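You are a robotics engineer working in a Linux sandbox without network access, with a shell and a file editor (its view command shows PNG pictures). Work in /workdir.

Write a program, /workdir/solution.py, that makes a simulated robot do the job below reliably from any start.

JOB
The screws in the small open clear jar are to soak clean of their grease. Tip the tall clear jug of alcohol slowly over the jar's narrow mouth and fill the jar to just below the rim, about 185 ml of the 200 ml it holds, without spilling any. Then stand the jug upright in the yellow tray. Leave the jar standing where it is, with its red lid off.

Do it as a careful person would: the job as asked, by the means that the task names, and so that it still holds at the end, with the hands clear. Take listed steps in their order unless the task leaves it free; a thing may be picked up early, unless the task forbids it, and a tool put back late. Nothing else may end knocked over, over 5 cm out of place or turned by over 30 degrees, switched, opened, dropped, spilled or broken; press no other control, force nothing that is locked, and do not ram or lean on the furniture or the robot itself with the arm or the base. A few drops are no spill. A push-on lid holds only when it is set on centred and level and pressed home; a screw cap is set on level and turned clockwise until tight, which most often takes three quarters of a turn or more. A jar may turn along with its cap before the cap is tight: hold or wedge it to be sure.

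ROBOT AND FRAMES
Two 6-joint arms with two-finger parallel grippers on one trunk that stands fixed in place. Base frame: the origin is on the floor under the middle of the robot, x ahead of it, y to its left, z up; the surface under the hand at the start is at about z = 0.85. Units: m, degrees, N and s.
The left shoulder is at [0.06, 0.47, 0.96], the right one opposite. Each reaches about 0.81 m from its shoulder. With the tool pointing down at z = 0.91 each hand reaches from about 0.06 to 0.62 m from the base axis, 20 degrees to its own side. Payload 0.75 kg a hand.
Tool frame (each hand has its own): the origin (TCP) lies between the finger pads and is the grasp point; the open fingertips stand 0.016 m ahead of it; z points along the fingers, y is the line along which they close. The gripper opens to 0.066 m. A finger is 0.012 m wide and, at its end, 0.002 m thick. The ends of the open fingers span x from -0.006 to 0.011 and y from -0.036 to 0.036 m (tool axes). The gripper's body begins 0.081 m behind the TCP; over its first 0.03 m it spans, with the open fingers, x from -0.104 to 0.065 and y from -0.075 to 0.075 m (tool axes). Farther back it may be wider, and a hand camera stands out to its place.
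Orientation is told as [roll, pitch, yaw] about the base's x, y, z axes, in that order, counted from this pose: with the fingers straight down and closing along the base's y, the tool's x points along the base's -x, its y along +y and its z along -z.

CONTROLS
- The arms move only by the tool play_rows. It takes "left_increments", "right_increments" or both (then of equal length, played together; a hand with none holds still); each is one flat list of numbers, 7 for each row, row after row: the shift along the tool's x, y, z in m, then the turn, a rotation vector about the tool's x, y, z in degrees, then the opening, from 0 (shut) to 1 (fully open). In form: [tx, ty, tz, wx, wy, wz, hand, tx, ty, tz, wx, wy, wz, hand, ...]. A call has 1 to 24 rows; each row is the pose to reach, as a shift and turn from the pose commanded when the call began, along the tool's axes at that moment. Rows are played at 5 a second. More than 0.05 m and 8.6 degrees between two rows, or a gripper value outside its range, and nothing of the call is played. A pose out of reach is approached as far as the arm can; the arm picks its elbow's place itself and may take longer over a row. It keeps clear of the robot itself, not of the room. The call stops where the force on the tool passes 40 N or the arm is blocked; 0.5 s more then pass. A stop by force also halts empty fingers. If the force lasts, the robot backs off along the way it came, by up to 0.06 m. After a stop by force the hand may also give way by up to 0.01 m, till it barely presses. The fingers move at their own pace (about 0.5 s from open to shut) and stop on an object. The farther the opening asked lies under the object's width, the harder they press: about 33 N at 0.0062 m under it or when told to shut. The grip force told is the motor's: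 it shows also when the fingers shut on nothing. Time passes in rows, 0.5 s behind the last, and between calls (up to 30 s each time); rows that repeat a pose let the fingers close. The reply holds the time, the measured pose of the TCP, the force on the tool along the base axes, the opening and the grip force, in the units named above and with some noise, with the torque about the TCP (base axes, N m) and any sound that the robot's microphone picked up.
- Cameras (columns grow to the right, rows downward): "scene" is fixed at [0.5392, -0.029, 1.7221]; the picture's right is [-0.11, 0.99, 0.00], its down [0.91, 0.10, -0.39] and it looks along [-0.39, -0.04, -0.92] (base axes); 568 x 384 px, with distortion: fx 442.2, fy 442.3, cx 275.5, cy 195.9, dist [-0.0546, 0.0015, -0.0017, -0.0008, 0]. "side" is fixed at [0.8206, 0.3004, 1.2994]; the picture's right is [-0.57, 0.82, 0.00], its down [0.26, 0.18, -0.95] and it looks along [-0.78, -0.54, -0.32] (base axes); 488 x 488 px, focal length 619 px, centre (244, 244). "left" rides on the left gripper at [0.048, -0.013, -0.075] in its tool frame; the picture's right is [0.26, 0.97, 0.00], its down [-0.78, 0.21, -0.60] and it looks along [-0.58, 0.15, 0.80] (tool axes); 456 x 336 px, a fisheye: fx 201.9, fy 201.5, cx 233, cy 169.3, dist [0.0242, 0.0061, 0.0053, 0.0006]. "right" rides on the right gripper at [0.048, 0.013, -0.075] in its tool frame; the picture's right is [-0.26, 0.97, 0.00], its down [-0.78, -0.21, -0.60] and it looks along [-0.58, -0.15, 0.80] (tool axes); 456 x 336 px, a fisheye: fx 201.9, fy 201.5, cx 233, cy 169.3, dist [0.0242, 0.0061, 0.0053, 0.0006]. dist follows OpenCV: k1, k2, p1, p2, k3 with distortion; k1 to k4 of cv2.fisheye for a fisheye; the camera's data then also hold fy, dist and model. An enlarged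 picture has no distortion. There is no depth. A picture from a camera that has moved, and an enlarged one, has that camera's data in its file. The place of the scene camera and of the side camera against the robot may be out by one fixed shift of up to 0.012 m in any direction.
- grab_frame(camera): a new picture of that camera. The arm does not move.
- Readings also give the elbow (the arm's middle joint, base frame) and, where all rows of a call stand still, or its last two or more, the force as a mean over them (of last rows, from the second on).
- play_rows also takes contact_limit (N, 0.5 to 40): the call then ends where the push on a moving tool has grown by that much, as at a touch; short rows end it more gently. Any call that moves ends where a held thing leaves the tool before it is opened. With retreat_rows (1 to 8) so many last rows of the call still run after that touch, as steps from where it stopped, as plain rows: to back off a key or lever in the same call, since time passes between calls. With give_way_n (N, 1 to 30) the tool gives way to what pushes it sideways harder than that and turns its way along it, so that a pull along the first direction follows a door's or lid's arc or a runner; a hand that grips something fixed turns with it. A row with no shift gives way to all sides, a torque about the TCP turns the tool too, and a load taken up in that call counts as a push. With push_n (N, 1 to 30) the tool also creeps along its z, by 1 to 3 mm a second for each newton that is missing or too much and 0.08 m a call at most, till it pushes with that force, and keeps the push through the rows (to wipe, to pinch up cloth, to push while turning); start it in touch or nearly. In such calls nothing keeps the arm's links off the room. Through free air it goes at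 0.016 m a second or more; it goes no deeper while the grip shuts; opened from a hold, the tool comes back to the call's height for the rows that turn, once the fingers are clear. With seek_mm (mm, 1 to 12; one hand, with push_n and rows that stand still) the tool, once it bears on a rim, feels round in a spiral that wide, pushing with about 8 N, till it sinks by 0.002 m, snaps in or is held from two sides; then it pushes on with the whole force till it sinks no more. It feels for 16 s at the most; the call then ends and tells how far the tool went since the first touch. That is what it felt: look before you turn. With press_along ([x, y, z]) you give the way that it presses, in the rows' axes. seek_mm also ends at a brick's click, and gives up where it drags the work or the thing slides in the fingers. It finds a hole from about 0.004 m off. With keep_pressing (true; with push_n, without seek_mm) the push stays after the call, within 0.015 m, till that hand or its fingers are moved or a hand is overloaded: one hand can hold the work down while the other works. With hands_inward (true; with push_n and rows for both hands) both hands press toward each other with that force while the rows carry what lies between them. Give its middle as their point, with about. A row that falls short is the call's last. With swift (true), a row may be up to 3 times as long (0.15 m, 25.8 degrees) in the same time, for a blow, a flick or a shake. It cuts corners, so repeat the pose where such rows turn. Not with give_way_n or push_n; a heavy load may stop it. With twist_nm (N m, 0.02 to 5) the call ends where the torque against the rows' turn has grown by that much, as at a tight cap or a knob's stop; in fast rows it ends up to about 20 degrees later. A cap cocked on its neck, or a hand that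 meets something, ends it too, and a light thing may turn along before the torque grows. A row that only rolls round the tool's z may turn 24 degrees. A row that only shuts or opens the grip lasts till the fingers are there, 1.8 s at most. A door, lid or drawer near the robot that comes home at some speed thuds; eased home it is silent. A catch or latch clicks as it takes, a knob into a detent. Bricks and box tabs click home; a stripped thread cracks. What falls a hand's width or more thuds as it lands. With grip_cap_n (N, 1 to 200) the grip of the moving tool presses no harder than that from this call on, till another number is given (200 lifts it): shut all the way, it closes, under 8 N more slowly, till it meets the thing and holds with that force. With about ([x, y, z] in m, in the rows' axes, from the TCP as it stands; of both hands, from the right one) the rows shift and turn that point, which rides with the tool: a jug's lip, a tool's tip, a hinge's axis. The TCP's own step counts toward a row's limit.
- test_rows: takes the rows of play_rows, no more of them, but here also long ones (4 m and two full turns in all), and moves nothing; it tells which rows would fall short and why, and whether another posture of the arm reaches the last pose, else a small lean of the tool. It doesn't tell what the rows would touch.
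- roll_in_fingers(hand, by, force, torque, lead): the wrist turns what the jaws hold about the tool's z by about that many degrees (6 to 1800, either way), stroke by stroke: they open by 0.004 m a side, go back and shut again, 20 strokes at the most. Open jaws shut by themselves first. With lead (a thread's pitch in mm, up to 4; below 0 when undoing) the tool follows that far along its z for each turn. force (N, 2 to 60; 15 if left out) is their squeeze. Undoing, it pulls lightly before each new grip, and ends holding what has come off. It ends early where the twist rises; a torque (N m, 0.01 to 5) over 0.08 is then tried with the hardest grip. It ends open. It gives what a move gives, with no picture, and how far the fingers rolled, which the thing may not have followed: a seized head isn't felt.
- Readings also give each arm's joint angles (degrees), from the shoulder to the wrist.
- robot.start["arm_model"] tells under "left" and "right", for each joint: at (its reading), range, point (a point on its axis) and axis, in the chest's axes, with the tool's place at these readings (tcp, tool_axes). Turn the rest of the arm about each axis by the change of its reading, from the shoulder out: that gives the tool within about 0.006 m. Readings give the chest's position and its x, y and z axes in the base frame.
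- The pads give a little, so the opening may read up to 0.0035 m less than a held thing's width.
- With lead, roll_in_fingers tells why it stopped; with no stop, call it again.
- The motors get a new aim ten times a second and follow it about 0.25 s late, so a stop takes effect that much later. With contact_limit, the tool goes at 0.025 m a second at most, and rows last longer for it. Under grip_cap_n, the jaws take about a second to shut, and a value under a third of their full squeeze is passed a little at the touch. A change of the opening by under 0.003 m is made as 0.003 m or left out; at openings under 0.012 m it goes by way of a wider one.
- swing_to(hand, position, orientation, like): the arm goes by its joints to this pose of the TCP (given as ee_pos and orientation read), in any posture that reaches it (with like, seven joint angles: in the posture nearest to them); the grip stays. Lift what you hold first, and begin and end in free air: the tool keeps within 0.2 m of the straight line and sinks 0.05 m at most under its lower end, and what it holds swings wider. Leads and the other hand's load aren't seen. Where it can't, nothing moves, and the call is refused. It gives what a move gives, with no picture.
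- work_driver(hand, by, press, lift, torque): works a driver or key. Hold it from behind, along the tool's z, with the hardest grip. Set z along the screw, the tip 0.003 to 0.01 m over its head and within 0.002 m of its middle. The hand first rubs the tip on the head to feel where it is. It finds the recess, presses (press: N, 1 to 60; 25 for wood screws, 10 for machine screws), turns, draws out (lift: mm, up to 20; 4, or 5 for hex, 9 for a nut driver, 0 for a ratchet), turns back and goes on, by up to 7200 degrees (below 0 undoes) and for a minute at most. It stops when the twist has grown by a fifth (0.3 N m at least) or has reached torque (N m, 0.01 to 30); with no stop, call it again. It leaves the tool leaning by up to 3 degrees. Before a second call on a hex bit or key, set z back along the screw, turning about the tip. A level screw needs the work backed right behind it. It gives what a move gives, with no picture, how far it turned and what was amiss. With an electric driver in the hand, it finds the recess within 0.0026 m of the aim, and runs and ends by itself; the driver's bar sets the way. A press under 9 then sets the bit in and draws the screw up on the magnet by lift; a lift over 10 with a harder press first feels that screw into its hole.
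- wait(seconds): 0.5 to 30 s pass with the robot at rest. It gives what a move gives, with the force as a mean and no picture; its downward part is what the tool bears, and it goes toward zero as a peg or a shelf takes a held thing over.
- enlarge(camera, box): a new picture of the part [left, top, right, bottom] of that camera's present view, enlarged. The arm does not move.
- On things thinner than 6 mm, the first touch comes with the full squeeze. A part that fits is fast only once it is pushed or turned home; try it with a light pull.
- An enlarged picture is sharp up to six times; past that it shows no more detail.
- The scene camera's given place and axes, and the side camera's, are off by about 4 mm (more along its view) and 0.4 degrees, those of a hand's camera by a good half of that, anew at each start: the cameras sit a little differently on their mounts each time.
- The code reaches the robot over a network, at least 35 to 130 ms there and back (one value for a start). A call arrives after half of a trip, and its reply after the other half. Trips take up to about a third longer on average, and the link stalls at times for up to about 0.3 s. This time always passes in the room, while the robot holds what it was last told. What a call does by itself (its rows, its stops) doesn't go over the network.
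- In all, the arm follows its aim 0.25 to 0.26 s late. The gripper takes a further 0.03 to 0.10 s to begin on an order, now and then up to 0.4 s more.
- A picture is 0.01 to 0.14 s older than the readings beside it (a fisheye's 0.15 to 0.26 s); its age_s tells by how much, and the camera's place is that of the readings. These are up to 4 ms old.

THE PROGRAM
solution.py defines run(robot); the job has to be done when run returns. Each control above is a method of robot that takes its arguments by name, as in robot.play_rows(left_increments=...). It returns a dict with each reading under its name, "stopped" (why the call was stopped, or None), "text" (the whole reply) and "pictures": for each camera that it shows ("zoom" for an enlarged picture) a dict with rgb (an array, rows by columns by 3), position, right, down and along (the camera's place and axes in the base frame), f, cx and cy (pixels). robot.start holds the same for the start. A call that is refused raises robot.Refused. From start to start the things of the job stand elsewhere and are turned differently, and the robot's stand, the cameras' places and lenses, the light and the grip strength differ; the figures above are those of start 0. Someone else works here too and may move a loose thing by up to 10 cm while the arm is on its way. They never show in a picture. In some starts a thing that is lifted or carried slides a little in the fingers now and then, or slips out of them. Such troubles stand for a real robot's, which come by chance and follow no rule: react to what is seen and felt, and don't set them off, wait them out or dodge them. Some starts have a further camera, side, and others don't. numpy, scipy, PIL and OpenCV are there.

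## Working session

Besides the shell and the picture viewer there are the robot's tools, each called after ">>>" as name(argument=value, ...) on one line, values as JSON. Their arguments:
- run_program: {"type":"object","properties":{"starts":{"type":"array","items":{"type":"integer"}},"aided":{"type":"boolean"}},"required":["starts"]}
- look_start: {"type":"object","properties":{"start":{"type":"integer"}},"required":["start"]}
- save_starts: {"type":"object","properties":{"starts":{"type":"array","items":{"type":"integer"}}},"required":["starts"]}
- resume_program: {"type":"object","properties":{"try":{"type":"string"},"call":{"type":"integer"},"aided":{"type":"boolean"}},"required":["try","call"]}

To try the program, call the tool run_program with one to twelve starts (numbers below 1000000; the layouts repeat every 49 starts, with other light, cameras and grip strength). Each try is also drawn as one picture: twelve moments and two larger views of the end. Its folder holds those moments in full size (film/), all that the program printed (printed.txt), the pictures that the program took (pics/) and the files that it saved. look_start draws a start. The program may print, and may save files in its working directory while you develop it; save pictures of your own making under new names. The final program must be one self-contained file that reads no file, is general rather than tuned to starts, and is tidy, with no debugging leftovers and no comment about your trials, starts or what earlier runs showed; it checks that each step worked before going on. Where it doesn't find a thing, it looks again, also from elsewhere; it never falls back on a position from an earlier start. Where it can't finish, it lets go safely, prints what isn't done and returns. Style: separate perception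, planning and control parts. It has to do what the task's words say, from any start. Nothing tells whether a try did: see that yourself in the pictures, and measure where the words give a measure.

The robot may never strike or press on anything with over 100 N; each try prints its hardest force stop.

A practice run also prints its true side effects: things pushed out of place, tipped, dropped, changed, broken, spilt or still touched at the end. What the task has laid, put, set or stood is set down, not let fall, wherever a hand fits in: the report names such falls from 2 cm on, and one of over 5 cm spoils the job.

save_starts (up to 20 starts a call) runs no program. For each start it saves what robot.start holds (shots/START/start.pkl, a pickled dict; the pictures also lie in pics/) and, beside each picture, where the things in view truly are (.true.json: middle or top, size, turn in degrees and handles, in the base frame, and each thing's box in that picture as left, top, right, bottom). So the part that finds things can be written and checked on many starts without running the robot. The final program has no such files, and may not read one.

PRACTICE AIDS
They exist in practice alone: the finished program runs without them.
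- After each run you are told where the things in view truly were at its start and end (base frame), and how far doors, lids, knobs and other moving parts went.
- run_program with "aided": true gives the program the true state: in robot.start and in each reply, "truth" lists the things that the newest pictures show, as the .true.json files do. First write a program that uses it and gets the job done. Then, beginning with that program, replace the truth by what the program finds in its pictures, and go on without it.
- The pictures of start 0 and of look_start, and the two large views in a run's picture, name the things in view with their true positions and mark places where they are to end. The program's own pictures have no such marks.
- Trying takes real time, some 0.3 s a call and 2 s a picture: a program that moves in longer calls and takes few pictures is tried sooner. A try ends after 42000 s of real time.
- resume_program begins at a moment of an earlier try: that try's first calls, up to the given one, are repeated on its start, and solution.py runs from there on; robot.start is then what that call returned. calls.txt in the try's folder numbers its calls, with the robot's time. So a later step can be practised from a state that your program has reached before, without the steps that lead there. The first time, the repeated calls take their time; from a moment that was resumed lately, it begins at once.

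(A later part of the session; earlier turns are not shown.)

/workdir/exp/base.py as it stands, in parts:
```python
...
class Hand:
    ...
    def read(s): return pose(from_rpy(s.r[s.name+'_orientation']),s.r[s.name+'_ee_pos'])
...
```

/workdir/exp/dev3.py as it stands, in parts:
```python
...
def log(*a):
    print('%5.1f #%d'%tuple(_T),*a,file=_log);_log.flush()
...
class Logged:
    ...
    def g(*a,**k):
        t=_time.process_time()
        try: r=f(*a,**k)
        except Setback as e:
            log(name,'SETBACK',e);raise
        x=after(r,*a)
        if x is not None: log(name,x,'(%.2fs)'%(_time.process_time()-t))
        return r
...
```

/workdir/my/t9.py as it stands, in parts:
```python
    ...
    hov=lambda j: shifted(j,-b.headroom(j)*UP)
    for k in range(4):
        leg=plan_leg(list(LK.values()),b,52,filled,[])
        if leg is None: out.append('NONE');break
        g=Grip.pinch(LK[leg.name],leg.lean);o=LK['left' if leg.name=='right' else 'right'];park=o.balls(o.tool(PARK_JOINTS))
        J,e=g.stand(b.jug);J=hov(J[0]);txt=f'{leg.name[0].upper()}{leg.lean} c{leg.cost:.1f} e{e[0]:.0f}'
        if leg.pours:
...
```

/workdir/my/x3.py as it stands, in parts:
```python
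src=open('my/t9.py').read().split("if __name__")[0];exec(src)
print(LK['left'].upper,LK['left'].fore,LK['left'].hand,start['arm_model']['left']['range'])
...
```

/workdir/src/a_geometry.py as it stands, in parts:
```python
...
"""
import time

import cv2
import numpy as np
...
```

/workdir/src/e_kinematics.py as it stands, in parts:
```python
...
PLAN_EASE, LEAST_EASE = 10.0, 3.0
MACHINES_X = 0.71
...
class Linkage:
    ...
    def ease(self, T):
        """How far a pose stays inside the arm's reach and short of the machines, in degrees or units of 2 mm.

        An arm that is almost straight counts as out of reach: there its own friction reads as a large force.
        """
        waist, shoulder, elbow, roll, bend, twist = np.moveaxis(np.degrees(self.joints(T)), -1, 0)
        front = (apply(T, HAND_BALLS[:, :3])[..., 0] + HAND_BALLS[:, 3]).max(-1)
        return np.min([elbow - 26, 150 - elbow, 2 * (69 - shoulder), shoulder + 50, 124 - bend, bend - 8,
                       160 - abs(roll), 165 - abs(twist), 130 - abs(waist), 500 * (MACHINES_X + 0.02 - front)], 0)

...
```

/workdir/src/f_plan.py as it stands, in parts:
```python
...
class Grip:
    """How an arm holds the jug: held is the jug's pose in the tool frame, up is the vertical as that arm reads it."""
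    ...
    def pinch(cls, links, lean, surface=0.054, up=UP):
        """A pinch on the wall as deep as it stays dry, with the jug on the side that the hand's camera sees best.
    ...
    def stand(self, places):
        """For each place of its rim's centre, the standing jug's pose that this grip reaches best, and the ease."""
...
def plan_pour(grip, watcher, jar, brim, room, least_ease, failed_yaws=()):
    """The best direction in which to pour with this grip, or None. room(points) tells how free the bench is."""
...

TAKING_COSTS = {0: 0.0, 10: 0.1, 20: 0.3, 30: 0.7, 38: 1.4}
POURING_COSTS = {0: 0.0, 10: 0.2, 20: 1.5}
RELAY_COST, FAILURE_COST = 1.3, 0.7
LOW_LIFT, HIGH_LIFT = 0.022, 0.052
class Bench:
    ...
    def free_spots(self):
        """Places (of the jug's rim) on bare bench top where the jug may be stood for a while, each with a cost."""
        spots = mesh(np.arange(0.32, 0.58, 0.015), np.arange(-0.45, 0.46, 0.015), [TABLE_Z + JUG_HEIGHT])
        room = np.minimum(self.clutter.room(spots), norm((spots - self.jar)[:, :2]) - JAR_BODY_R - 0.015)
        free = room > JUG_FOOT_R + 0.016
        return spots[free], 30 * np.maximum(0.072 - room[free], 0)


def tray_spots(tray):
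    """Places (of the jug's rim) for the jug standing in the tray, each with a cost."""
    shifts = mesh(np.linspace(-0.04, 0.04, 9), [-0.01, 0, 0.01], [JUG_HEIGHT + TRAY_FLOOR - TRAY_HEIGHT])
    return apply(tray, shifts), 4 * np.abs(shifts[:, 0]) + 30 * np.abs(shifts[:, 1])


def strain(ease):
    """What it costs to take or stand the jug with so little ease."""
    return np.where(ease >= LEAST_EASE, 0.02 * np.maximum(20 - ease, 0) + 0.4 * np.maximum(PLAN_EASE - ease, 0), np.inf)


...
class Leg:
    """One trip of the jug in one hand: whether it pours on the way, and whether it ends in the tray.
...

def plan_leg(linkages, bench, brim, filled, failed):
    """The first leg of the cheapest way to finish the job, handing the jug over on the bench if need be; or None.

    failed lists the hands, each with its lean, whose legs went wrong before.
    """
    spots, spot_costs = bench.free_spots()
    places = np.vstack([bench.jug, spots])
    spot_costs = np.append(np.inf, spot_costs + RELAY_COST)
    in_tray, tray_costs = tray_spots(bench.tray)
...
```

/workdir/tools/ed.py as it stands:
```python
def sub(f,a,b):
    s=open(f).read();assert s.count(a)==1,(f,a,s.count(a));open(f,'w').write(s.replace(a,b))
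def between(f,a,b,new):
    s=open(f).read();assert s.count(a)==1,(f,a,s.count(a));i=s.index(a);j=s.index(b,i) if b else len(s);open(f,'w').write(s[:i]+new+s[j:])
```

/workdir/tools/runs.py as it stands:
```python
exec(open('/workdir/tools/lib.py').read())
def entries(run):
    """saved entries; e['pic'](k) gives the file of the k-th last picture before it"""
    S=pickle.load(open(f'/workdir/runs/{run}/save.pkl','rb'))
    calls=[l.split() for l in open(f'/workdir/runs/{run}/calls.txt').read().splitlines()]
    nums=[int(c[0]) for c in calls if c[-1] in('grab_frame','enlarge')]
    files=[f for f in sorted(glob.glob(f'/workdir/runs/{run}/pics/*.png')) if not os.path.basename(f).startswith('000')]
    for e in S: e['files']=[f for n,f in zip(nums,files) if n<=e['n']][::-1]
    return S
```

```bash
cd /workdir; for f in runs/01[012]_start*/log.txt; do awk -v f=$f '/plan_leg/{l=$4" "$6; n=0} /track/{n++; if(n==4 && l!~/ 0$/) {s=$0; sub(/.*axis/,"",s); sub(/\([0-9.]*s\)/,"",s); print substr(f,6,12), l, s}}' $f; done; grep -c "" /dev/null; grep -h "plan_leg" runs/012*/log.txt | awk '{print $4,$6}' | sort | uniq -c
```

```text
011_start0/l right 20  [-0.238  0.037 -0.971] depth 29.1 q 0.55 gap 0.0033 tilt 6.0 6 
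011_start1/l left 30  [-0.412  0.025 -0.911] depth 25.6 q 0.54 gap 0.0065 tilt 16.3 16 
011_start2/l right 30  [-0.338 -0.029 -0.941] depth 23.8 q 0.55 gap 0.0059 tilt 8.2 9 
011_start20/ right 20  [-0.343 -0.026 -0.939] depth 28.5 q 0.54 gap 0.0054 tilt 1.3 1 
011_start21/ right 30  [-0.43   0.072 -0.9  ] depth 23.8 q 0.55 gap 0.0051 tilt 7.1 7 
011_start25/ right 30  [-0.466 -0.024 -0.885] depth 25.0 q 0.50 gap 0.0068 tilt 0.3 1 
011_start3/l right 10  [-0.161 -0.011 -0.987] depth 31.3 q 0.58 gap 0.0027 tilt 1.3 1 
011_start3/l left 30  [-0.479  0.005 -0.878] depth 25.4 q 0.54 gap 0.007 tilt 1.2 1 
011_start9/l right 10  [-0.178 -0.039 -0.983] depth 30.1 q 0.56 gap 0.0036 tilt 1.2 1 
012_start0/l right 10  [-0.127 -0.012 -0.992] depth 33.1 q 0.58 gap 0.004 tilt 0.7 1 
012_start1/l right 10  [-0.129 -0.024 -0.991] depth 33.3 q 0.58 gap 0.004 tilt 1.9 2 
012_start14/ right 20  [-0.314  0.077 -0.946] depth 28.4 q 0.53 gap 0.0037 tilt 0.4 1 
012_start14/ left 20  [-0.328  0.015 -0.945] depth 27.4 q 0.57 gap 0.0053 tilt 0.8 1 
012_start21/ right 10  [-0.163 -0.023 -0.986] depth 31.4 q 0.59 gap 0.0031 tilt 0.3 0 
012_start24/ right 10  [-0.17  -0.014 -0.985] depth 25.2 q 0.57 gap 0.0027 tilt 1.3 1 
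012_start25/ right 10  [-0.171 -0.028 -0.985] depth 31.0 q 0.56 gap 0.004 tilt 1.4 1 
012_start27/ right 10  [-0.159 -0.016 -0.987] depth 31.7 q 0.55 gap 0.0027 tilt 1.0 1 
012_start38/ right 38  [-0.613 -0.109 -0.782] depth 12.0 q 0.39 gap 0.0072 tilt 4.2 5 
012_start38/ right 38  [-0.427 -0.007 -0.904] depth 14.4 q 0.53 gap 0.0041 tilt 9.7 10 
012_start38/ left 30  [-0.312 -0.013 -0.95 ] depth 21.0 q 0.58 gap 0.0031 tilt 11.7 12 
012_start7/l left 30  [-0.465  0.022 -0.885] depth 26.5 q 0.49 gap 0.0068 tilt 1.8 2 
0
      4 left 0
      1 left 20
      2 left 30
      5 right 0
      6 right 10
      1 right 20
      2 right 38
```

```bash
cd /workdir; cat > /tmp/e1.py <<'E'
exec(open('tools/ed.py').read())
sub('src/e_kinematics.py','np.min([elbow - 26, 150 - elbow, 2 * (69 - shoulder), shoulder + 50, 124 - bend, bend - 8,\n                       160 - abs(roll), 165 - abs(twist), 130 - abs(waist), 500 * (MACHINES_X + 0.02 - front)], 0)',
 'np.min([1.5 * (elbow - 32), 150 - elbow, 2 * (69 - shoulder), shoulder + 50, 124 - bend, bend - 8,\n                       160 - abs(roll), 165 - abs(twist), 130 - abs(waist), 500 * (MACHINES_X + 0.02 - front)], 0)')
between('src/f_plan.py','def plan_leg(',None,'''def plan_leg(linkages, bench, brim, filled, failures):
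    """The first leg of the cheapest way to finish the job, handing the jug over on the bench if need be; or None.

    failures counts, for a hand with its lean, how often taking or pouring went wrong before.
    """
    spots, spot_costs = bench.free_spots()
    places = np.vstack([bench.jug, spots])
    spot_costs = np.append(np.inf, spot_costs + RELAY_COST)
    in_tray, tray_costs = tray_spots(bench.tray)
    choices, taking, leaving, placing, pouring = [], [], [], [], []
    for links, other in (linkages, linkages[::-1]):
        for lean in TAKING_COSTS:
            grip, lifted, plan = Grip.pinch(links, lean), Grip.pinch(links, min(lean, STEADY_LEAN)), None
            choices.append((links.name, lean))
            taking.append(strain(grip.stand(places)[1]) + TAKING_COSTS[lean] + 0.7 * failures["take", links.name, lean])
            leaving.append(strain(lifted.stand(places)[1]))
            placing.append((tray_costs + strain(lifted.stand(in_tray)[1])).min())
            if lean in POURING_COSTS and not filled:
                plan = plan_pour(grip, other, bench.jar, brim, bench.clutter.room, LEAST_EASE + 4)
            pouring.append(plan.cost + POURING_COSTS[lean] + 2 * failures["pour", links.name, lean] if plan else np.inf)

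    def with_relays(direct):
        """The least cost of going on from each hold, at once or by way of spots, and that from each spot."""
        onward = direct
        for _ in range(3):
            from_spot = spot_costs + (taking + onward[:, None]).min(0)
            onward = np.minimum(direct, (leaving + from_spot).min(1))
        return onward, from_spot[1:]

    ending, to_finish = with_relays(np.array(placing))
    onward, to_pour = (ending, to_finish) if filled else with_relays(pouring + ending)
    costs = np.array(taking)[:, 0] + onward
    i = costs.argmin()
    if not np.isfinite(costs[i]):
        return None
    pours = pouring[i] + ending[i] <= onward[i]
    last = filled or pours
    return Leg(costs[i], *choices[i], pours, last and placing[i] <= ending[i], to_finish if last else to_pour)
''')
sub('src/f_plan.py','''TAKING_COSTS = {0: 0.0, 10: 0.1, 20: 0.3, 30: 0.7, 38: 1.4}
POURING_COSTS = {0: 0.0, 10: 0.2, 20: 1.5}
RELAY_COST, FAILURE_COST = 1.3, 0.7''','''TAKING_COSTS = {0: 0.0, 10: 0.1, 20: 0.3, 30: 1.0, 38: 4.0}
POURING_COSTS = {0: 0.0, 10: 0.2, 20: 1.2}
STEADY_LEAN, RELAY_COST = 22, 1.3''')
sub('src/a_geometry.py','import time\n','import time\nfrom collections import Counter\n')
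sub('my/t9.py','plan_leg(list(LK.values()),b,52,filled,[])','plan_leg(list(LK.values()),b,52,filled,Counter())')
sub('my/t9.py','for k in range(4):','for k in range(6):')
sub('my/t9.py',"J,e=g.stand(b.jug);J=hov(J[0]);","J,e=g.stand(b.jug);J=hov(J[0]);g=Grip.pinch(LK[leg.name],min(leg.lean,STEADY_LEAN));")
E
python /tmp/e1.py; (python my/t9.py $(seq 0 19) > my/o1.txt &  python my/t9.py $(seq 20 38) > my/o2.txt; wait); cat my/o1.txt my/o2.txt
```

```text
0 R10 c0.7 e31 pour c0.4 sk-20 el44/49 r1.1 eye 100/0.27 [32 12][6 12][5 12] tray e50[21 12] t 3.5
1 R20 c3.3 e40 pour c1.8 sk-50 el45/52 r2.2 eye -115/0.35 [30 12][8 12][8 12] tray e36[11 12] t 3.0
2 R10 c1.6 e53 pour c1.3 sk-35 el44/52 r2.1 eye -115/0.35 [35 12][9 12][9 12] tray e52[21 12] t 3.6
3 R20 c3.9 e40 spot 0.41,0.00 e35[18 2] | L20 c2.1 e22 pour c0.5 sk20 el53/47 r0.8 eye -115/0.23 [12 12][4 12][3 12] tray e37[15 12] t 5.2
4 R0 c0.4 e40 pour c0.4 sk35 el58/62 r1.0 eye -85/0.23 [10 12][16 12][16 12] tray e53[21 12] t 3.6
5 L0 c0.4 e25 pour c0.4 sk0 el68/75 r1.8 eye 100/0.31 [13 12][5 12][5 12] tray e40[24 12] t 3.1
6 R0 c0.3 e44 pour c0.3 sk0 el62/69 r2.0 eye -100/0.27 [29 12][6 12][6 12] tray e42[27 12] t 3.1
7 L30 c4.0 e9 spot 0.32,0.36 e25[41 6] | L0 c0.9 e37 pour c0.9 sk0 el45/55 r2.7 eye 85/0.27 [32 12][11 12][11 12] tray e43[20 12] t 4.5
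8 R20 c2.8 e43 spot 0.41,0.02 e28[9 2] | L10 c0.8 e13 pour c0.4 sk0 el74/81 r2.2 eye 100/0.27 [17 12][4 12][3 12] tray e55[24 12] t 5.2
9 R0 c0.4 e44 pour c0.4 sk0 el53/61 r1.9 eye -100/0.31 [35 12][8 12][8 12] tray e42[29 12] t 3.9
10 R20 c3.1 e42 spot 0.41,0.02 e28[20 2] | L10 c1.1 e13 pour c0.7 sk0 el60/67 r2.1 eye 100/0.35 [13 12][7 12][6 12] tray e45[17 12] t 6.3
11 R20 c3.8 e36 pour c2.3 sk-50 el39/46 r2.5 eye -115/0.31 [21 12][10 12][10 12] tray e44[18 12] t 3.2
12 R0 c2.4 e31 spot 0.32,-0.04 e42[3 2] | L10 c0.9 e11 pour c0.5 sk0 el80/87 r2.3 eye 100/0.27 [31 12][4 12][3 12] tray e51[20 12] t 4.8
13 R0 c0.8 e26 pour c0.8 sk50 el47/53 r1.2 eye -85/0.23 [14 12][19 12][20 12] tray e54[13 12] t 3.3
14 R0 c4.4 e46 spot 0.43,-0.04 e32[25 2] | L30 c3.0 e12 spot 0.32,0.30 e28[42 8] | L0 c0.5 e43 pour c0.5 sk20 el48/58 r2.3 eye 100/0.27 [31 12][10 12][10 12] tray e40[17 12] t 6.3
15 R0 c1.1 e44 pour c1.1 sk50 el42/49 r1.2 eye -85/0.23 [18 12][20 12][19 12] tray e52[20 12] t 3.1
16 R10 c1.7 e29 pour c1.3 sk-35 el44/53 r2.1 eye -115/0.35 [24 12][9 12][9 12] tray e35[12 12] t 3.2
17 L30 c2.8 e13 spot 0.32,0.24 e33[34 8] | L0 c0.4 e47 pour c0.4 sk0 el58/65 r1.6 eye 100/0.31 [24 12][7 12][6 12] tray e40[10 12] t 5.1
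18 R0 c0.4 e39 pour c0.4 sk35 el60/64 r1.0 eye -85/0.23 [14 12][15 12][15 12] tray e54[11 12] t 3.2
19 R0 c0.4 e44 pour c0.4 sk0 el50/58 r1.7 eye -100/0.31 [40 12][9 12][9 12] tray e53[22 12] t 3.1
20 R0 c0.9 e40 pour c0.9 sk50 el44/51 r1.3 eye -85/0.23 [11 12][20 12][20 12] tray e54[16 12] t 3.7
21 R10 c2.0 e36 pour c1.7 sk-50 el45/54 r2.5 eye -100/0.35 [26 12][10 12][10 12] tray e37[10 12] t 3.0
22 R10 c3.7 e52 spot 0.32,0.03 e35[35 7] | L0 c2.3 e29 pour c0.8 sk-35 el53/58 r1.1 eye 70/0.23 [31 12][19 12][18 12] spot 0.32,0.03 e41[31 12] | R10 c0.1 e20 tray e46[16 5] t 6.1
23 R20 c3.0 e39 spot 0.32,0.06 e32[33 6] | L10 c1.1 e48 pour c0.4 sk0 el50/53 r0.9 eye -115/0.27 [10 12][5 12][3 12] tray e27[12 12] t 5.2
24 R20 c3.3 e43 pour c1.8 sk-35 el42/50 r2.8 eye -115/0.31 [23 12][10 12][10 12] tray e38[24 12] t 3.1
25 R10 c2.5 e36 pour c2.2 sk-50 el40/49 r2.2 eye -115/0.35 [26 12][10 12][10 12] tray e40[13 12] t 3.0
26 R0 c0.4 e39 pour c0.4 sk0 el52/60 r1.6 eye -100/0.31 [25 12][8 12][8 12] tray e55[18 12] t 3.2
27 R10 c1.9 e48 pour c1.6 sk-50 el43/52 r2.1 eye -100/0.35 [39 12][9 12][9 12] tray e52[21 12] t 3.2
28 R20 c4.5 e39 spot 0.44,-0.03 e38[15 2] | L30 c2.8 e15 spot 0.32,0.41 e25[48 8] | L0 c0.4 e33 pour c0.4 sk0 el64/71 r2.3 eye 85/0.27 [40 12][6 12][6 12] tray e40[18 12] t 6.6
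29 R10 c2.2 e51 pour c1.9 sk-50 el44/52 r2.1 eye -115/0.35 [29 12][9 12][9 12] tray e51[23 12] t 3.4
30 R10 c2.7 e30 pour c2.4 sk-50 el38/48 r2.6 eye -115/0.31 [31 12][11 12][11 12] tray e54[22 12] t 3.1
31 R0 c0.4 e38 pour c0.4 sk0 el46/55 r1.6 eye -100/0.31 [29 12][9 12][9 12] tray e56[20 12] t 3.4
32 R20 c3.8 e34 pour c2.3 sk-50 el40/48 r2.7 eye -115/0.31 [23 12][10 12][10 12] tray e41[20 12] t 3.1
33 R0 c0.8 e41 pour c0.8 sk50 el45/52 r1.2 eye -85/0.23 [16 12][20 12][20 12] tray e56[15 12] t 2.7
34 R20 c3.2 e38 spot 0.41,0.02 e28[21 3] | L10 c1.2 e13 pour c0.8 sk-35 el62/67 r1.0 eye 70/0.23 [38 12][13 12][13 12] tray e56[33 12] t 5.0
35 R10 c3.9 e29 spot 0.41,-0.01 e28[9 2] | L20 c2.2 e14 spot 0.32,0.36 e26[55 9] | L0 c0.5 e37 pour c0.5 sk0 el66/74 r2.3 eye 100/0.27 [40 12][6 12][6 12] tray e40[15 12] t 6.7
36 R20 c2.9 e30 spot 0.41,0.02 e28[9 2] | L10 c1.0 e13 pour c0.5 sk-20 el77/84 r2.3 eye 100/0.27 [16 12][4 12][3 12] tray e37[25 12] t 5.1
37 R10 c4.3 e27 spot 0.41,-0.01 e28[9 2] | L20 c2.4 e14 spot 0.32,0.26 e34[33 8] | L0 c0.7 e47 pour c0.6 sk20 el46/56 r2.3 eye 100/0.27 [28 12][10 12][10 12] tray e34[19 12] t 6.1
38 R20 c4.8 e41 spot 0.46,-0.01 e25[17 2] | L30 c2.7 e16 spot 0.32,0.33 e25[40 5] | L0 c0.4 e39 pour c0.4 sk0 el58/67 r2.1 eye 100/0.27 [35 12][7 12][7 12] tray e41[23 12] t 6.6
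```

```bash
cd /workdir; cat my/wet2.py; cat my/wet3.py; python my/wet3.py $(cd runs; ls -d 012_*)
```

```text
exec(open('/workdir/tools/runs.py').read())
import re
ims=[];labs=[]
for run in sys.argv[3:]:
    S=[e for e in entries(run) if e['kind']=='wet']
    if len(S)<4: continue
    log=open(f'runs/{run}/log.txt').read()
    jar=S[0]['jar'];y=re.findall(r'take_places yaw (\S+)',log)
    if not y: continue
    yaw=float(y[-1])
    s=np.arange(-0.15,0.15,0.0005);n=len(s)
    g=mesh(s,s,[0.0]);P=jar*[1,1,0]+0.85*UP+g[:,1:2]*heading(yaw)-g[:,0:1]*heading(yaw+90)
    def get(es):
        out=np.zeros((n,n))
        for e in es:
            v=load(e['files'][0]);uv=v.project(P).reshape(n,n,2)
            out=np.where(v.inside(uv,2),np.log(sample(cv2.GaussianBlur(v.rgb,(0,0),1.0),uv)+10).mean(-1),out)
        return out
    A,B=get(S[:2]),get(S[-2:])
    d=B-A;d-=np.median(d[A>0]);d[(A==0)|(B==0)]=0
    st=re.findall(r'style (.*)',log)
    ims.append(cv2.cvtColor(np.clip(128+d*900,0,255).astype(np.uint8),cv2.COLOR_GRAY2BGR));labs.append(run+' '+(st[0] if st else ''))
cv2.imwrite('my/a.png',tile(ims,int(sys.argv[1]),int(sys.argv[2]),labs))
exec(open('/workdir/tools/runs.py').read())
import re
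def wetmap(run):
    E=entries(run);S=[e for e in E if e['kind']=='wet']
    log=open(f'runs/{run}/log.txt').read();y=re.findall(r'take_places yaw (\S+)',log)
    if len(S)<4 or not y: return None
    jar=S[0]['jar'];yaw=float(y[-1]);s=np.arange(-0.15,0.15,0.0005);n=len(s)
    g=mesh(s,s,[0.0]);P=jar*[1,1,0]+0.85*UP+g[:,1:2]*heading(yaw)-g[:,0:1]*heading(yaw+90)
    def get(es):
        out=np.zeros((n,n));col=np.zeros((n,n,3));m=np.zeros((n,n),np.uint8)
        for e in es:
            v=load(e['files'][0]);uv=v.project(P).reshape(n,n,2);ins=v.inside(uv,3)
            c=sample(cv2.GaussianBlur(v.rgb,(0,0),1.0),uv)
            out=np.where(ins,np.log(c+10).mean(-1),out);col=np.where(ins[...,None],c,col)
        pts=apply(standing(jar),1.12*JAR_POINTS);pts=v.at_height(pts.T[:,:,None].transpose(1,2,0)[:,0].T.T[0],0.85)*0+np.array([v.at_height(p,0.85) for p in pts])-jar
        cv2.fillConvexPoly(m,cv2.convexHull(np.int32(np.c_[pts@heading(yaw),-pts@heading(yaw+90)]/0.0005+n/2)),1)
        return out,col,m
    (A,ca,m),(B,cb,_)=get(S[:2]),get(S[-2:])
    def wood(c):
        r,g,b=np.moveaxis(c+8,-1,0);y=(2*g-r-b)/(r+g+b);bl=np.log(b/r);ok=c.sum(-1)>0
        near=np.hypot(*np.meshgrid(s,s))<0.07
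        return ok&(abs(y-np.median(y[ok&near]))<0.06)&(abs(bl-np.median(bl[ok&near]))<0.3)
    ok=cv2.erode(np.uint8(wood(ca)&cv2.morphologyEx(np.uint8(wood(cb)),cv2.MORPH_CLOSE,np.ones((9,9)))>0)&(1-m),np.ones((7,7)))>0
    d=np.float32(B-A);d[~ok]=np.median(d[ok]);d=cv2.GaussianBlur(d,(0,0),1.5)
    bg=cv2.GaussianBlur(cv2.morphologyEx(cv2.GaussianBlur(d,(0,0),2),cv2.MORPH_CLOSE,cv2.getStructuringElement(cv2.MORPH_ELLIPSE,(61,61))),(0,0),8)
    w=(bg-d>0.05)&ok
    return w,ok,g.reshape(n,n,3),E,log
if __name__=='__main__':
  ims=[];labs=[]
  for run in sys.argv[1:]:
    r=wetmap(run)
    if r is None: continue
    w,ok,g,E,log=r
    area=w.sum()*0.25;left=(w&(g[...,0]<0)).sum()/max(w.sum(),1);front=(w&(g[...,1]>0)).sum()/max(w.sum(),1)
    txt=''
    for i,e in enumerate(E):
        if e['kind']=='portion':
            m=[x for x in E[:i] if x['kind']=='measure'][-1];s=m['state'];sl=np.radians(90-s[3])-JUG_TAPER;c=(s[2]-RING_TO_MOUTH-(JAR_NECK_R+s[0])*np.tan(sl))*np.cos(sl)
            lv=[x for x in E[i:] if x['kind']=='level'][0]
            txt+=' | b%.0f a%4.1f s%4.1f gap%4.1f ml%3.0f'%(tilt_holding(e['volume']),s[0]*1e3,s[1]*1e3,c*1e3,lv['result'][0])
    sk=re.findall(r'skew (\S+)',log);ln=re.findall(r'plan_leg (.)\w+ lean (\d+) pours True',log)
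    print('%-13s area %4.0f left %.2f front %.2f'%(run,area,left,front),'%s%-2s'%ln[-1],'%3s'%(sk[-1] if sk else ''),txt)
    ims.append(cv2.cvtColor(np.uint8(ok*200-w*200),cv2.COLOR_GRAY2BGR));labs.append(run+' %.0f'%area)
  cv2.imwrite('my/a.png',tile(ims,6,260,labs))
012_start0    area 1246 left 0.16 front 0.56 r10 -35  | b53 a 2.5 s 0.9 gap 2.9 ml140 | b65 a-2.3 s-0.2 gap 7.7 ml183
012_start1    area 3289 left 0.16 front 0.48 r10 -35  | b59 a-0.1 s 1.1 gap 3.2 ml146 | b70 a-5.2 s-0.4 gap11.7 ml184
012_start14   area 2570 left 0.62 front 0.48 l0    0  | b59 a 1.8 s-0.1 gap 3.0 ml132 | b70 a 0.3 s 1.3 gap 4.3 ml186
012_start2    area  503 left 0.46 front 0.73 r0   50  | b55 a 2.6 s-0.5 gap-0.1 ml120 | b66 a-1.3 s 2.8 gap 6.1 ml184
012_start20   area  838 left 0.38 front 0.72 r0  -20  | b58 a 1.8 s 0.8 gap 1.8 ml110 | b70 a-0.9 s-1.0 gap 9.0 ml186
012_start21   area 3195 left 0.25 front 0.29 r10 -35  | b57 a-0.6 s-0.1 gap 3.3 ml138 | b69 a-4.7 s-0.3 gap13.8 ml184
012_start25   area 2016 left 0.43 front 0.51 r10 -35  | b55 a-0.5 s 1.5 gap 4.6 ml154 | b67 a-4.2 s-0.6 gap14.3 ml186
012_start27   area 1169 left 0.29 front 0.70 r10 -35  | b51 a 3.9 s 1.0 gap 0.6 ml119 | b63 a-0.8 s-0.9 gap10.8 ml182
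012_start38   area 3030 left 0.84 front 0.80 l0  -50  | b49 a 3.4 s 2.2 gap 2.3 ml131 | b62 a 0.5 s 1.8 gap 5.4 ml182
012_start4    area 1649 left 0.31 front 0.60 r0    0  | b55 a 0.8 s-1.4 gap 2.9 ml126 | b67 a-1.1 s-0.1 gap 6.3 ml187
012_start7    area  648 left 0.90 front 0.71 l0    0  | b49 a 0.6 s 2.1 gap 2.6 ml119 | b61 a-3.1 s 2.8 gap 6.7 ml185
```

```bash
cd /workdir; python my/wet2.py 4 400 $(cd runs; ls -d 012_*)
```

```text
(no output)
```

View /workdir/my/a.png

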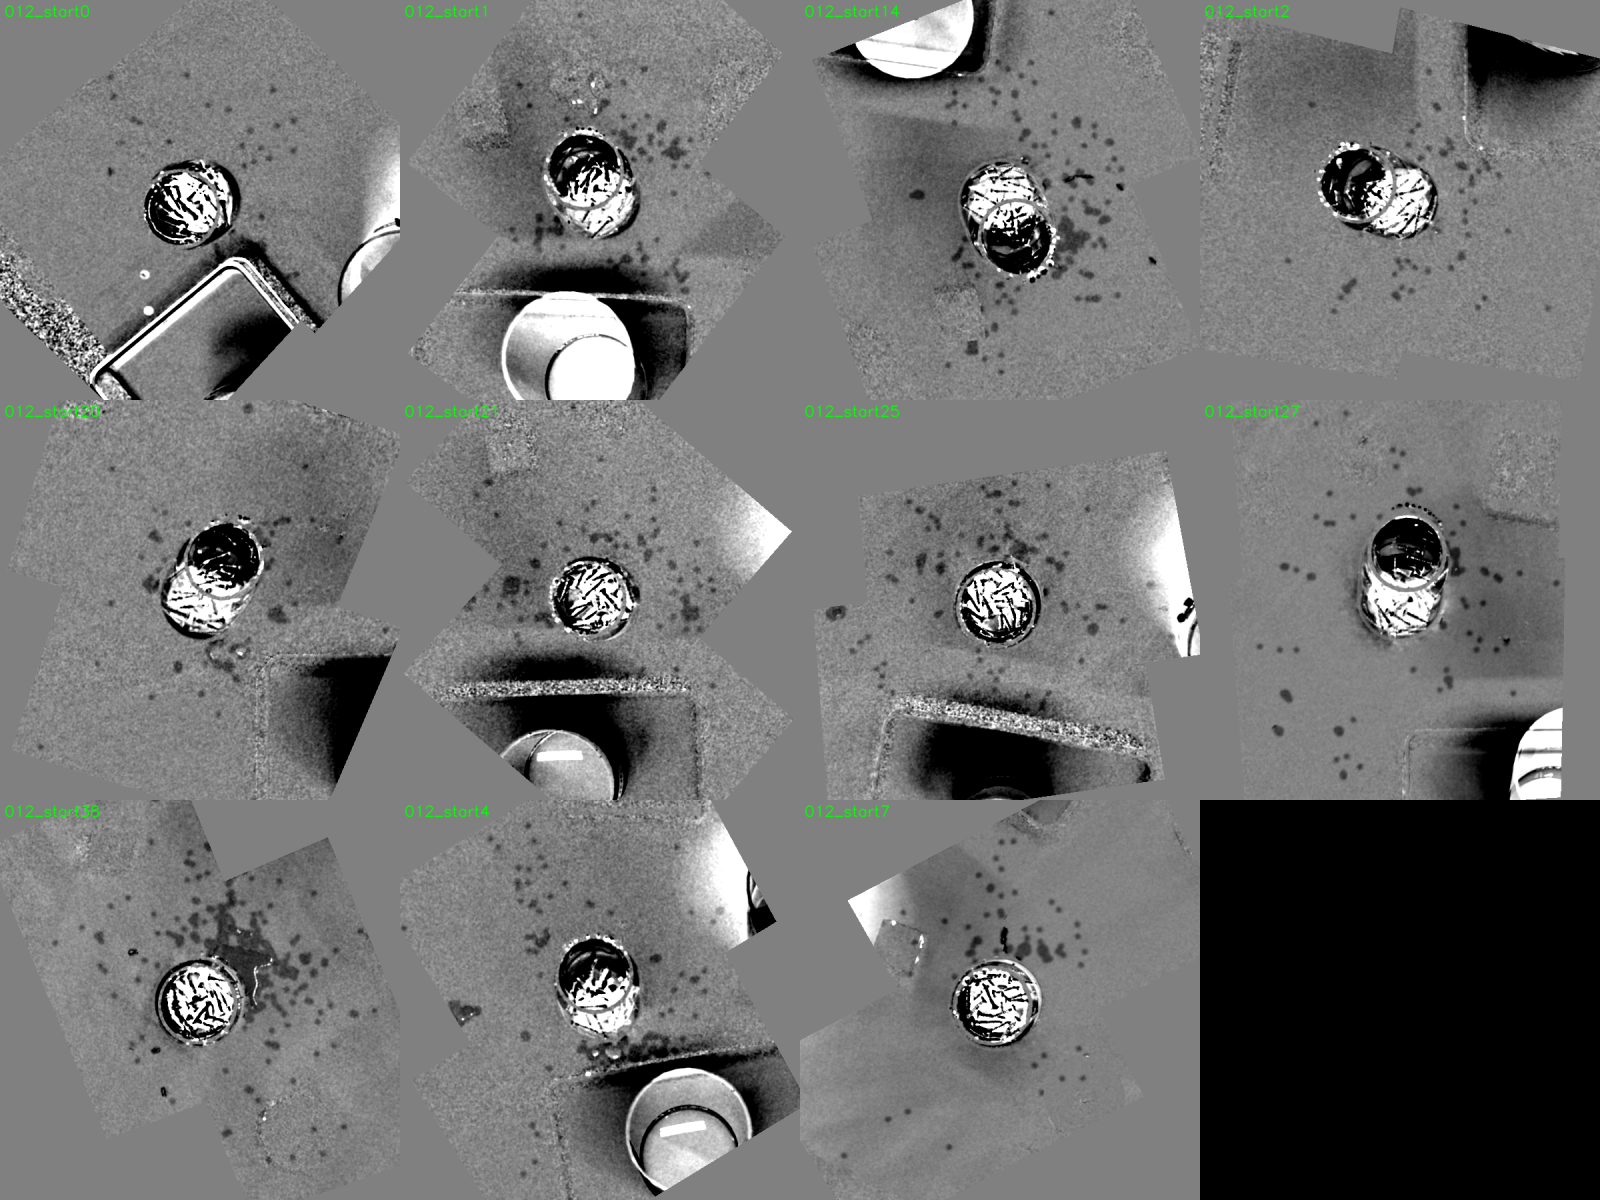

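```bash
cd /workdir; for s in 21 25 1 0 14 7; do echo "== $s"; awk '/take_places/{p=1} p&&/measure|plan_portion|jar_content|follow|tilt after/{print} /tilt after/{p=0}' runs/012_start$s/log.txt | sed 's/([0-9.]*s)//' | cut -c1-170 | tail -n +6; grep jug_surface runs/012_start$s/log.txt | tail -2 | cut -c1-60; done
```

```text
== 21
 47.3 #45 measure 1 exp [ -0.8   1.2  19.2  54.6] obs [ -1.2  -9.0  22.4  54.8] -> [ -0.6  -0.1  19.7  54.7] gap 3.3 hand 2.0 above -1.0 
 47.3 #45 plan_portion V 249 brim 56.9 start 54.7 peak 73.7 rows 24 amount 120 
 53.2 #46 follow right n 24 err [-0.2  0.5  6.1] 0.7 ease 28 z 1.0101 F 20 
 53.2 #50 jar_content expected 120 seen 138 level -17.0 clear 0.33 
 53.2 #52 measure 0 exp [ -5.1  -0.1  23.5  63.3] obs - -> [ -5.1  -0.1  23.5  63.3] gap 13.2  
 53.2 #55 measure 1 exp [ -5.1   0.0  23.5  63.3] obs [ -5.5 -10.5  27.4  64.2] -> [ -4.7  -0.3  24.0  63.8] gap 13.8 hand -0.5 above 1.8 
 53.2 #55 plan_portion V 123 brim 68.9 start 63.8 peak 79.1 rows 17 amount 48 
 58.9 #56 follow right n 17 err [-0.1  0.4  0.4] 0.3 ease 29 z 1.0070 F 11 
 58.9 #60 jar_content expected 185 seen 184 level 5.5 clear 0.37 
 58.9 #61 tilt after 67.8
 15.1 #9 jug_surface 57.5 V 258 score 0.44 (0.01s)
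 17.4 #11 jug_surface 59.5 V 249 score 0.68 (0.01s)
== 25
 46.4 #45 measure 1 exp [  0.2   0.6  22.4  53.2] obs [ -1.5   0.4  22.7  53.9] -> [ -0.5   1.5  22.1  53.6] gap 4.6 hand 5.0 above 2.1 
 46.4 #45 plan_portion V 263 brim 55.5 start 53.6 peak 72.3 rows 24 amount 120 
 52.2 #46 follow right n 24 err [-0.2 -1.   4.4] 0.6 ease 26 z 1.0068 F 24 
 52.2 #50 jar_content expected 120 seen 154 level -11.0 clear 0.43 
 52.2 #52 measure 1 exp [ -2.1  -0.6  24.4  61.3] obs [ -4.9  -1.1  26.6  62.3] -> [ -4.2  -0.6  26.1  61.5] gap 14.3  
 52.2 #52 plan_portion V 143 brim 66.9 start 61.5 peak 75.2 rows 15 amount 32 
 56.9 #53 follow right n 15 err [ 0.3 -0.   1.6] 0.2 ease 30 z 1.0046 F 16 
 56.9 #57 jar_content expected 186 seen 186 level 7.0 clear 0.42 
 56.9 #58 tilt after 64.1
 15.6 #9 jug_surface 55.0 V 270 score 0.34 (0.01s)
 17.9 #11 jug_surface 56.5 V 263 score 0.34 (0.01s)
== 1
 46.0 #45 measure 1 exp [  1.0   1.6  18.6  56.8] obs [ -1.0  -1.8  19.5  57.1] -> [ -0.1   1.1  18.6  56.9] gap 3.2 hand 1.0 above 0.8 
 46.0 #45 plan_portion V 228 brim 58.9 start 56.9 peak 75.8 rows 24 amount 120 
 52.0 #46 follow right n 24 err [-1.5  0.5  3.8] 0.6 ease 20 z 1.0098 F 23 
 52.0 #50 jar_content expected 120 seen 146 level -14.0 clear 0.37 
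 52.0 #52 measure 1 exp [ -4.3  -0.4  20.8  64.9] obs [ -6.7  -5.6  22.8  65.4] -> [ -5.2  -0.4  20.9  65.0] gap 11.7  
 52.0 #52 plan_portion V 109 brim 70.4 start 65.0 peak 79.7 rows 17 amount 40 
 57.0 #53 follow right n 17 err [-0.6  0.3  4.1] 0.3 ease 28 z 1.0127 F 15 
 57.0 #57 jar_content expected 186 seen 184 level 5.5 clear 0.37 
 57.0 #58 tilt after 68.6
 15.1 #9 jug_surface 62.5 V 235 score 0.38 (0.01s)
 17.2 #11 jug_surface 64.0 V 228 score 0.45 (0.01s)
== 0
 49.9 #47 measure 1 exp [  1.9   0.1  24.2  50.7] obs [  2.2   4.1  25.3  50.6] -> [  2.5   0.9  24.3  50.6] gap 2.9 hand 1.5 above 0.6 
 49.9 #47 plan_portion V 286 brim 52.9 start 50.6 peak 70.1 rows 24 amount 120 
 55.6 #48 follow right n 24 err [-1.1  0.1  0.2] 0.4 ease 27 z 0.9926 F 10 
 55.6 #52 jar_content expected 120 seen 140 level -16.5 clear 0.26 
 55.6 #54 measure 1 exp [ -3.5  -0.2  20.0  59.2] obs [ -2.6   3.1  22.5  59.4] -> [ -2.3  -0.2  21.0  59.3] gap 7.7  
 55.6 #54 plan_portion V 167 brim 64.6 start 59.3 peak 74.3 rows 17 amount 46 
 60.5 #55 follow right n 17 err [-0.7  0.1  0.8] 0.6 ease 29 z 0.9961 F 9 
 60.5 #59 jar_content expected 186 seen 183 level 5.0 clear 0.26 
 60.5 #60 tilt after 63.2
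 15.0 #9 jug_surface 51.5 V 286 score 0.35 (0.01s)
 17.4 #11 jug_surface 51.5 V 286 score 0.38 (0.01s)
== 14
126.3 #108 measure 1 exp [  1.2   0.7  17.7  56.6] obs [  1.9  -0.6  20.4  55.9] -> [  1.8  -0.1  19.8  56.3] gap 3.0 hand -3.5 above 0.8 
126.3 #108 plan_portion V 230 brim 58.7 start 56.3 peak 75.6 rows 24 amount 120 
132.1 #109 follow left n 24 err [-2.   0.1 -3.7] 0.4 ease 35 z 0.9916 F 17 
132.1 #113 jar_content expected 120 seen 132 level -19.0 clear 0.24 
132.1 #115 measure 1 exp [ -1.6   1.3  15.7  64.1] obs [  0.7   1.5  15.7  63.8] -> [  0.3   1.3  15.7  64.1] gap 4.3  
132.1 #115 plan_portion V 112 brim 70.1 start 64.1 peak 81.2 rows 19 amount 54 
137.3 #116 follow left n 19 err [-0.  -0.1  3.4] 0.3 ease 40 z 1.0029 F 9 
137.3 #120 jar_content expected 186 seen 186 level 7.0 clear 0.25 
137.3 #121 tilt after 70.5
 95.6 #74 jug_surface 61.5 V 239 score 0.11 (0.01s)
 97.4 #76 jug_surface 63.5 V 230 score 0.49 (0.01s)
== 7
136.3 #132 measure 1 exp [  0.8   1.4  25.3  47.0] obs [  1.2   6.4  26.8  46.9] -> [  0.6   2.1  25.4  46.9] gap 2.6 hand 2.0 above 2.6 
136.3 #132 plan_portion V 318 brim 49.0 start 46.9 peak 67.3 rows 24 amount 120 
142.2 #133 follow left n 24 err [-2.5  0.1  2.2] 0.3 ease 21 z 1.0173 F 24 
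142.2 #137 jar_content expected 120 seen 119 level -23.5 clear 0.27 
142.2 #139 measure 1 exp [ -1.9   2.8  23.0  56.4] obs [ -2.1  10.7  23.5  56.6] -> [ -3.1   2.8  21.1  56.4] gap 6.7  
142.2 #139 plan_portion V 200 brim 61.4 start 56.4 peak 73.2 rows 19 amount 67 
147.6 #140 follow left n 19 err [-0.6  0.2  1.1] 0.3 ease 26 z 1.0215 F 22 
147.6 #144 jar_content expected 186 seen 185 level 6.5 clear 0.32 
147.6 #145 tilt after 61.8
101.5 #94 jug_surface 45.0 V 318 score 0.31 (0.01s)
103.4 #96 jug_surface 42.5 V 330 score 0.23 (0.01s)
```

```bash
cd /workdir; cat > my/z2.py <<'E'
import re,glob,numpy as np
for f in sorted(glob.glob('runs/01[12]_start*/log.txt')):
    L=open(f).read().splitlines();d=[];o=[];tr=None;ml=None;V=[];pk=None;eye=''
    for l in L:
        if ' track ' in l:
            m=re.search(r'tilt (\S+) (\d+) ',l);tr=float(m[2]) if m else None
        if ' measure 1' in l and tr:
            n=[list(map(float,x.split())) for x in re.findall(r'\[([^\]]*)\]',l)];d.append(tr-n[2][3]);o.append(tr-n[1][3])
        if 'jar_content' in l and ml is None: ml=re.findall(r'(?:expected|seen) (\d+)',l)
        if 'reach_for' in l and ml is None: V0=V[-2:]
        if 'jug_surface' in l: V.append(re.search(r'V (\d+) score (\S+)',l).groups())
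        if 'take_places yaw' in l: eye=l[l.index('skew'):l.index('brim')]+l[l.index('eye'):l.rindex('(')]
        if 'plan_portion' in l and pk is None: pk=re.search(r'V (\d+)',l)[1]
    if d and ml: print(f[5:-8].ljust(13),'truth-bel %5.1f truth-obs %5.1f'%(np.mean(d),np.mean(o)),'ml',int(ml[1])-int(ml[0]),'V',pk,V0,eye)
E
python my/z2.py
```

```text
Traceback (most recent call last):
  File "/workdir/my/z2.py", line 12, in <module>
    if 'take_places yaw' in l: eye=l[l.index('skew'):l.index('brim')]+l[l.index('eye'):l.rindex('(')]
                                     ~~~~~~~^^^^^^^^
ValueError: substring not found
```

```bash
cd /workdir; sed -i "s/eye=l\[l.index('skew'):l.index('brim')\]+/eye=' '.join(re.findall(r'skew \\\\S+ ',l))+/" my/z2.py; python my/z2.py
```

```text
011_start0    truth-bel  -0.7 truth-obs  -0.6 ml -1 V 291 [('291', '0.48'), ('294', '0.43')] eye 117 0.24 
011_start1    truth-bel  -0.1 truth-obs  -0.4 ml 6 V 239 [('239', '0.32'), ('239', '0.24')] eye 118 0.39 
011_start102  truth-bel   0.1 truth-obs   0.2 ml 5 V 301 [('301', '0.45'), ('296', '0.34')] eye -96 0.33 
011_start12   truth-bel  -0.1 truth-obs  -0.1 ml 0 V 282 [('282', '0.37'), ('279', '0.22')] eye 106 0.27 
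011_start20   truth-bel  -0.7 truth-obs  -0.4 ml -34 V 249 [('242', '0.22'), ('249', '0.30')] eye 114 0.24 
011_start21   truth-bel   0.3 truth-obs   0.0 ml 3 V 249 [('251', '0.30'), ('249', '0.34')] eye -113 0.32 
011_start25   truth-bel  -0.3 truth-obs  -0.5 ml -28 V 275 [('275', '0.47'), ('275', '0.47')] eye 116 0.24 
011_start3    truth-bel   0.2 truth-obs   0.0 ml 0 V 291 [('291', '0.69'), ('289', '0.63')] eye -115 0.23 
011_start4    truth-bel   0.2 truth-obs   0.2 ml 6 V 267 [('272', '0.41'), ('267', '0.49')] eye -96 0.29 
011_start494  truth-bel  -0.1 truth-obs  -0.1 ml 2 V 242 [('258', '0.28'), ('242', '0.58')] eye -96 0.33 
011_start9    truth-bel   0.4 truth-obs   0.7 ml 14 V 286 [('286', '0.38'), ('294', '0.34')] eye 98 0.28 
012_start0    truth-bel   0.2 truth-obs   0.2 ml 20 V 286 [('286', '0.35'), ('286', '0.38')] skew -35 eye 102 0.24 
012_start1    truth-bel   0.4 truth-obs   0.2 ml 26 V 228 [('235', '0.38'), ('228', '0.45')] skew -35 eye -106 0.32 
012_start14   truth-bel   0.7 truth-obs   0.9 ml 12 V 230 [('239', '0.11'), ('230', '0.49')] skew 0 eye 98 0.31 
012_start2    truth-bel  -0.1 truth-obs   0.0 ml 0 V 270 [('279', '0.41'), ('270', '0.57')] skew 50 eye -88 0.24 
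012_start20   truth-bel  -0.3 truth-obs  -0.1 ml -10 V 237 [('249', '0.24'), ('237', '0.64')] skew -20 eye -117 0.27 
012_start21   truth-bel   1.0 truth-obs   1.0 ml 18 V 249 [('258', '0.44'), ('249', '0.68')] skew -35 eye -98 0.36 
012_start25   truth-bel   0.3 truth-obs  -0.1 ml 34 V 263 [('270', '0.34'), ('263', '0.34')] skew -35 eye -114 0.33 
012_start27   truth-bel   0.3 truth-obs   0.3 ml -1 V 298 [('298', '0.26'), ('298', '0.30')] skew -35 eye -103 0.35 
012_start38   truth-bel   0.9 truth-obs   0.7 ml 11 V 318 [('318', '0.32'), ('323', '0.14')] skew -50 eye 69 0.24 
012_start4    truth-bel   0.1 truth-obs   0.2 ml 6 V 263 [('284', '0.40'), ('263', '0.43')] skew 0 eye -97 0.29 
012_start7    truth-bel   0.2 truth-obs   0.2 ml -1 V 318 [('318', '0.31'), ('330', '0.23')] skew 0 eye 78 0.30 
```

```bash
cd /workdir; grep -n -B6 -A12 "SETBACK" runs/012_start7/log.txt | cut -c1-200 | tail -45; head -30 exp/sweep1.py | cut -c1-200; sed -n 38,44p runs/012_start24/calls.txt | cut -c1-100
```

```text
28- 36.7 #28 track centre [ -3.6  34.1 -27.8] axis [-0.457  0.023 -0.889] depth 27.1 q 0.48 gap 0.0068 tilt 0.8 1 (0.03s)
29- 37.8 #29 follow left n 2 err [ 0.7 -0.4  0.7] 0.6 ease 27 z 0.9638 F 6 (0.00s)
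30- 37.8 #30 track centre [ -3.4  33.2 -28.7] axis [-0.454  0.011 -0.891] depth 27.5 q 0.46 gap 0.0068 tilt 0.4 1 (0.03s)
31- 39.3 #31 follow left n 4 err [-0.9 -0.6 -0.1] 0.4 ease 26 z 0.9553 F 5 (0.00s)
32- 40.7 #32 follow left n 4 err [ 0.  -0.4  1. ] 0.5 ease 25 z 0.9484 F 9 (0.00s)
33- 42.1 #33 follow left n 4 err [ 1.6 -3.1  6.5] 1.5 ease 24 z 0.9459 F 16 (0.00s)
34: 43.9 #34 follow SETBACK the left arm was stopped (stopped in row 4 (left hand): the force on the tool passed its limit at 40 N (the readings are from after the stop); the commanded pose is now the
35: 43.9 #34 set_down SETBACK the left arm was stopped (stopped in row 4 (left hand): the force on the tool passed its limit at 40 N (the readings are from after the stop); the commanded pose is now t
36- 43.9 #35 track centre [ -5.5  32.3 -28.6] axis [-0.45  -0.034 -0.893] depth 26.9 q 0.50 gap 0.0064 tilt 3.4 3 (0.03s)
37- 45.6 #36 follow left n 5 err [-0.9  2.7 -4. ] 0.7 ease 24 z 0.9645 F 15 (0.01s)
38- 45.6 #37 track centre [ -3.2  33.9 -27.6] axis [-0.423  0.017 -0.906] depth 27.0 q 0.47 gap 0.0064 tilt 3.3 3 (0.03s)
39- 46.7 #38 follow left n 2 err [ 0.3  1.2 -0.9] 0.4 ease 27 z 0.9708 F 15 (0.00s)
40- 46.7 #39 track centre [ -3.2  34.2 -27.4] axis [-0.424  0.019 -0.906] depth 26.8 q 0.48 gap 0.0064 tilt 3.2 3 (0.03s)
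41- 48.2 #40 follow left n 2 err [-0.2 -1.3  0.1] 0.1 ease 29 z 0.9716 F 15 (0.00s)
42- 48.2 #41 track centre [ -3.4  34.1 -27.4] axis [-0.424  0.018 -0.905] depth 26.9 q 0.47 gap 0.0064 tilt 0.0 1 (0.03s)
43- 49.3 #42 follow left n 2 err [ 0.6 -0.7  2. ] 0.7 ease 28 z 0.9654 F 6 (0.00s)
44- 49.3 #43 track centre [ -3.4  34.3 -27. ] axis [-0.425  0.021 -0.905] depth 26.6 q 0.49 gap 0.0064 tilt 0.8 1 (0.03s)
45- 50.8 #44 follow left n 4 err [ 0.6 -0.3  0.5] 0.2 ease 27 z 0.9577 F 4 (0.00s)
46- 52.2 #45 follow left n 4 err [ 0.7 -0.2  1. ] 0.4 ease 26 z 0.9502 F 7 (0.00s)
47- 53.6 #46 follow left n 4 err [ 2.3 -0.3  3.6] 0.4 ease 25 z 0.9449 F 14 (0.00s)
# ---- sweep of pour styles
def outflow(volume,tilt):
    over=tilt-tilt_holding(volume)
    return max(over*over-4,0) if over>0 else 0.0
STYLES=[ # name, onset rate, rate, ahead at brim+3/+9/+17, clearance, target, rows per call, extra pictures
 ('A',2,2,(6,0,-6),3,165,24,0),
 ('B',4,4,(3,-4,-8),3,165,24,0),
 ('C',6,6,(0,-6,-10),3,165,24,0),
 ('D',1,1,(6,3,0),3,165,24,0),
 ('E',8,2,(4,0,-4),3,165,24,0),
 ('F',2,2,(6,0,-6),10,165,24,0),
 ('G',2,2,(6,0,-6),0.5,165,24,0),
 ('H',2,2,(0,0,0),3,165,24,0),
 ('I',4,4,(2,0,-2),3,165,24,0),
 ('J',2,2,(6,0,-6),3,35,24,0),
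 ('K',6,6,(4,0,-6),3,35,24,0),
 ('L',2,2,(6,0,-6),3,60,4,3),
]
name,R0,R1,AH,CL,TARGET,NROWS,PICS=STYLES[(START//49)%12]
AIM_AHEAD=[a/1000 for a in AH];WALL_CLEARANCE=CL/1000
log('style',STYLES[(START//49)%12])
def back_rows(t): return list(t-11*eased(4))
def flowed(v,t0,tilts):
    for t in tilts:
        for k in range(4): v-=0.05*outflow(v,t0+(t-t0)*(k+1)/4)
        t0=t
    return v
def _fill(p):
    v=p.carrier.volume;robot=p.arm.robot
    while True:
38 44.9 s enlarge
39 45.1 s enlarge
40 46.7 s play_rows
41 46.8 s grab_frame
42 48.5 s play_rows
43 51.9 s play_rows
44 55.3 s play_rows
```

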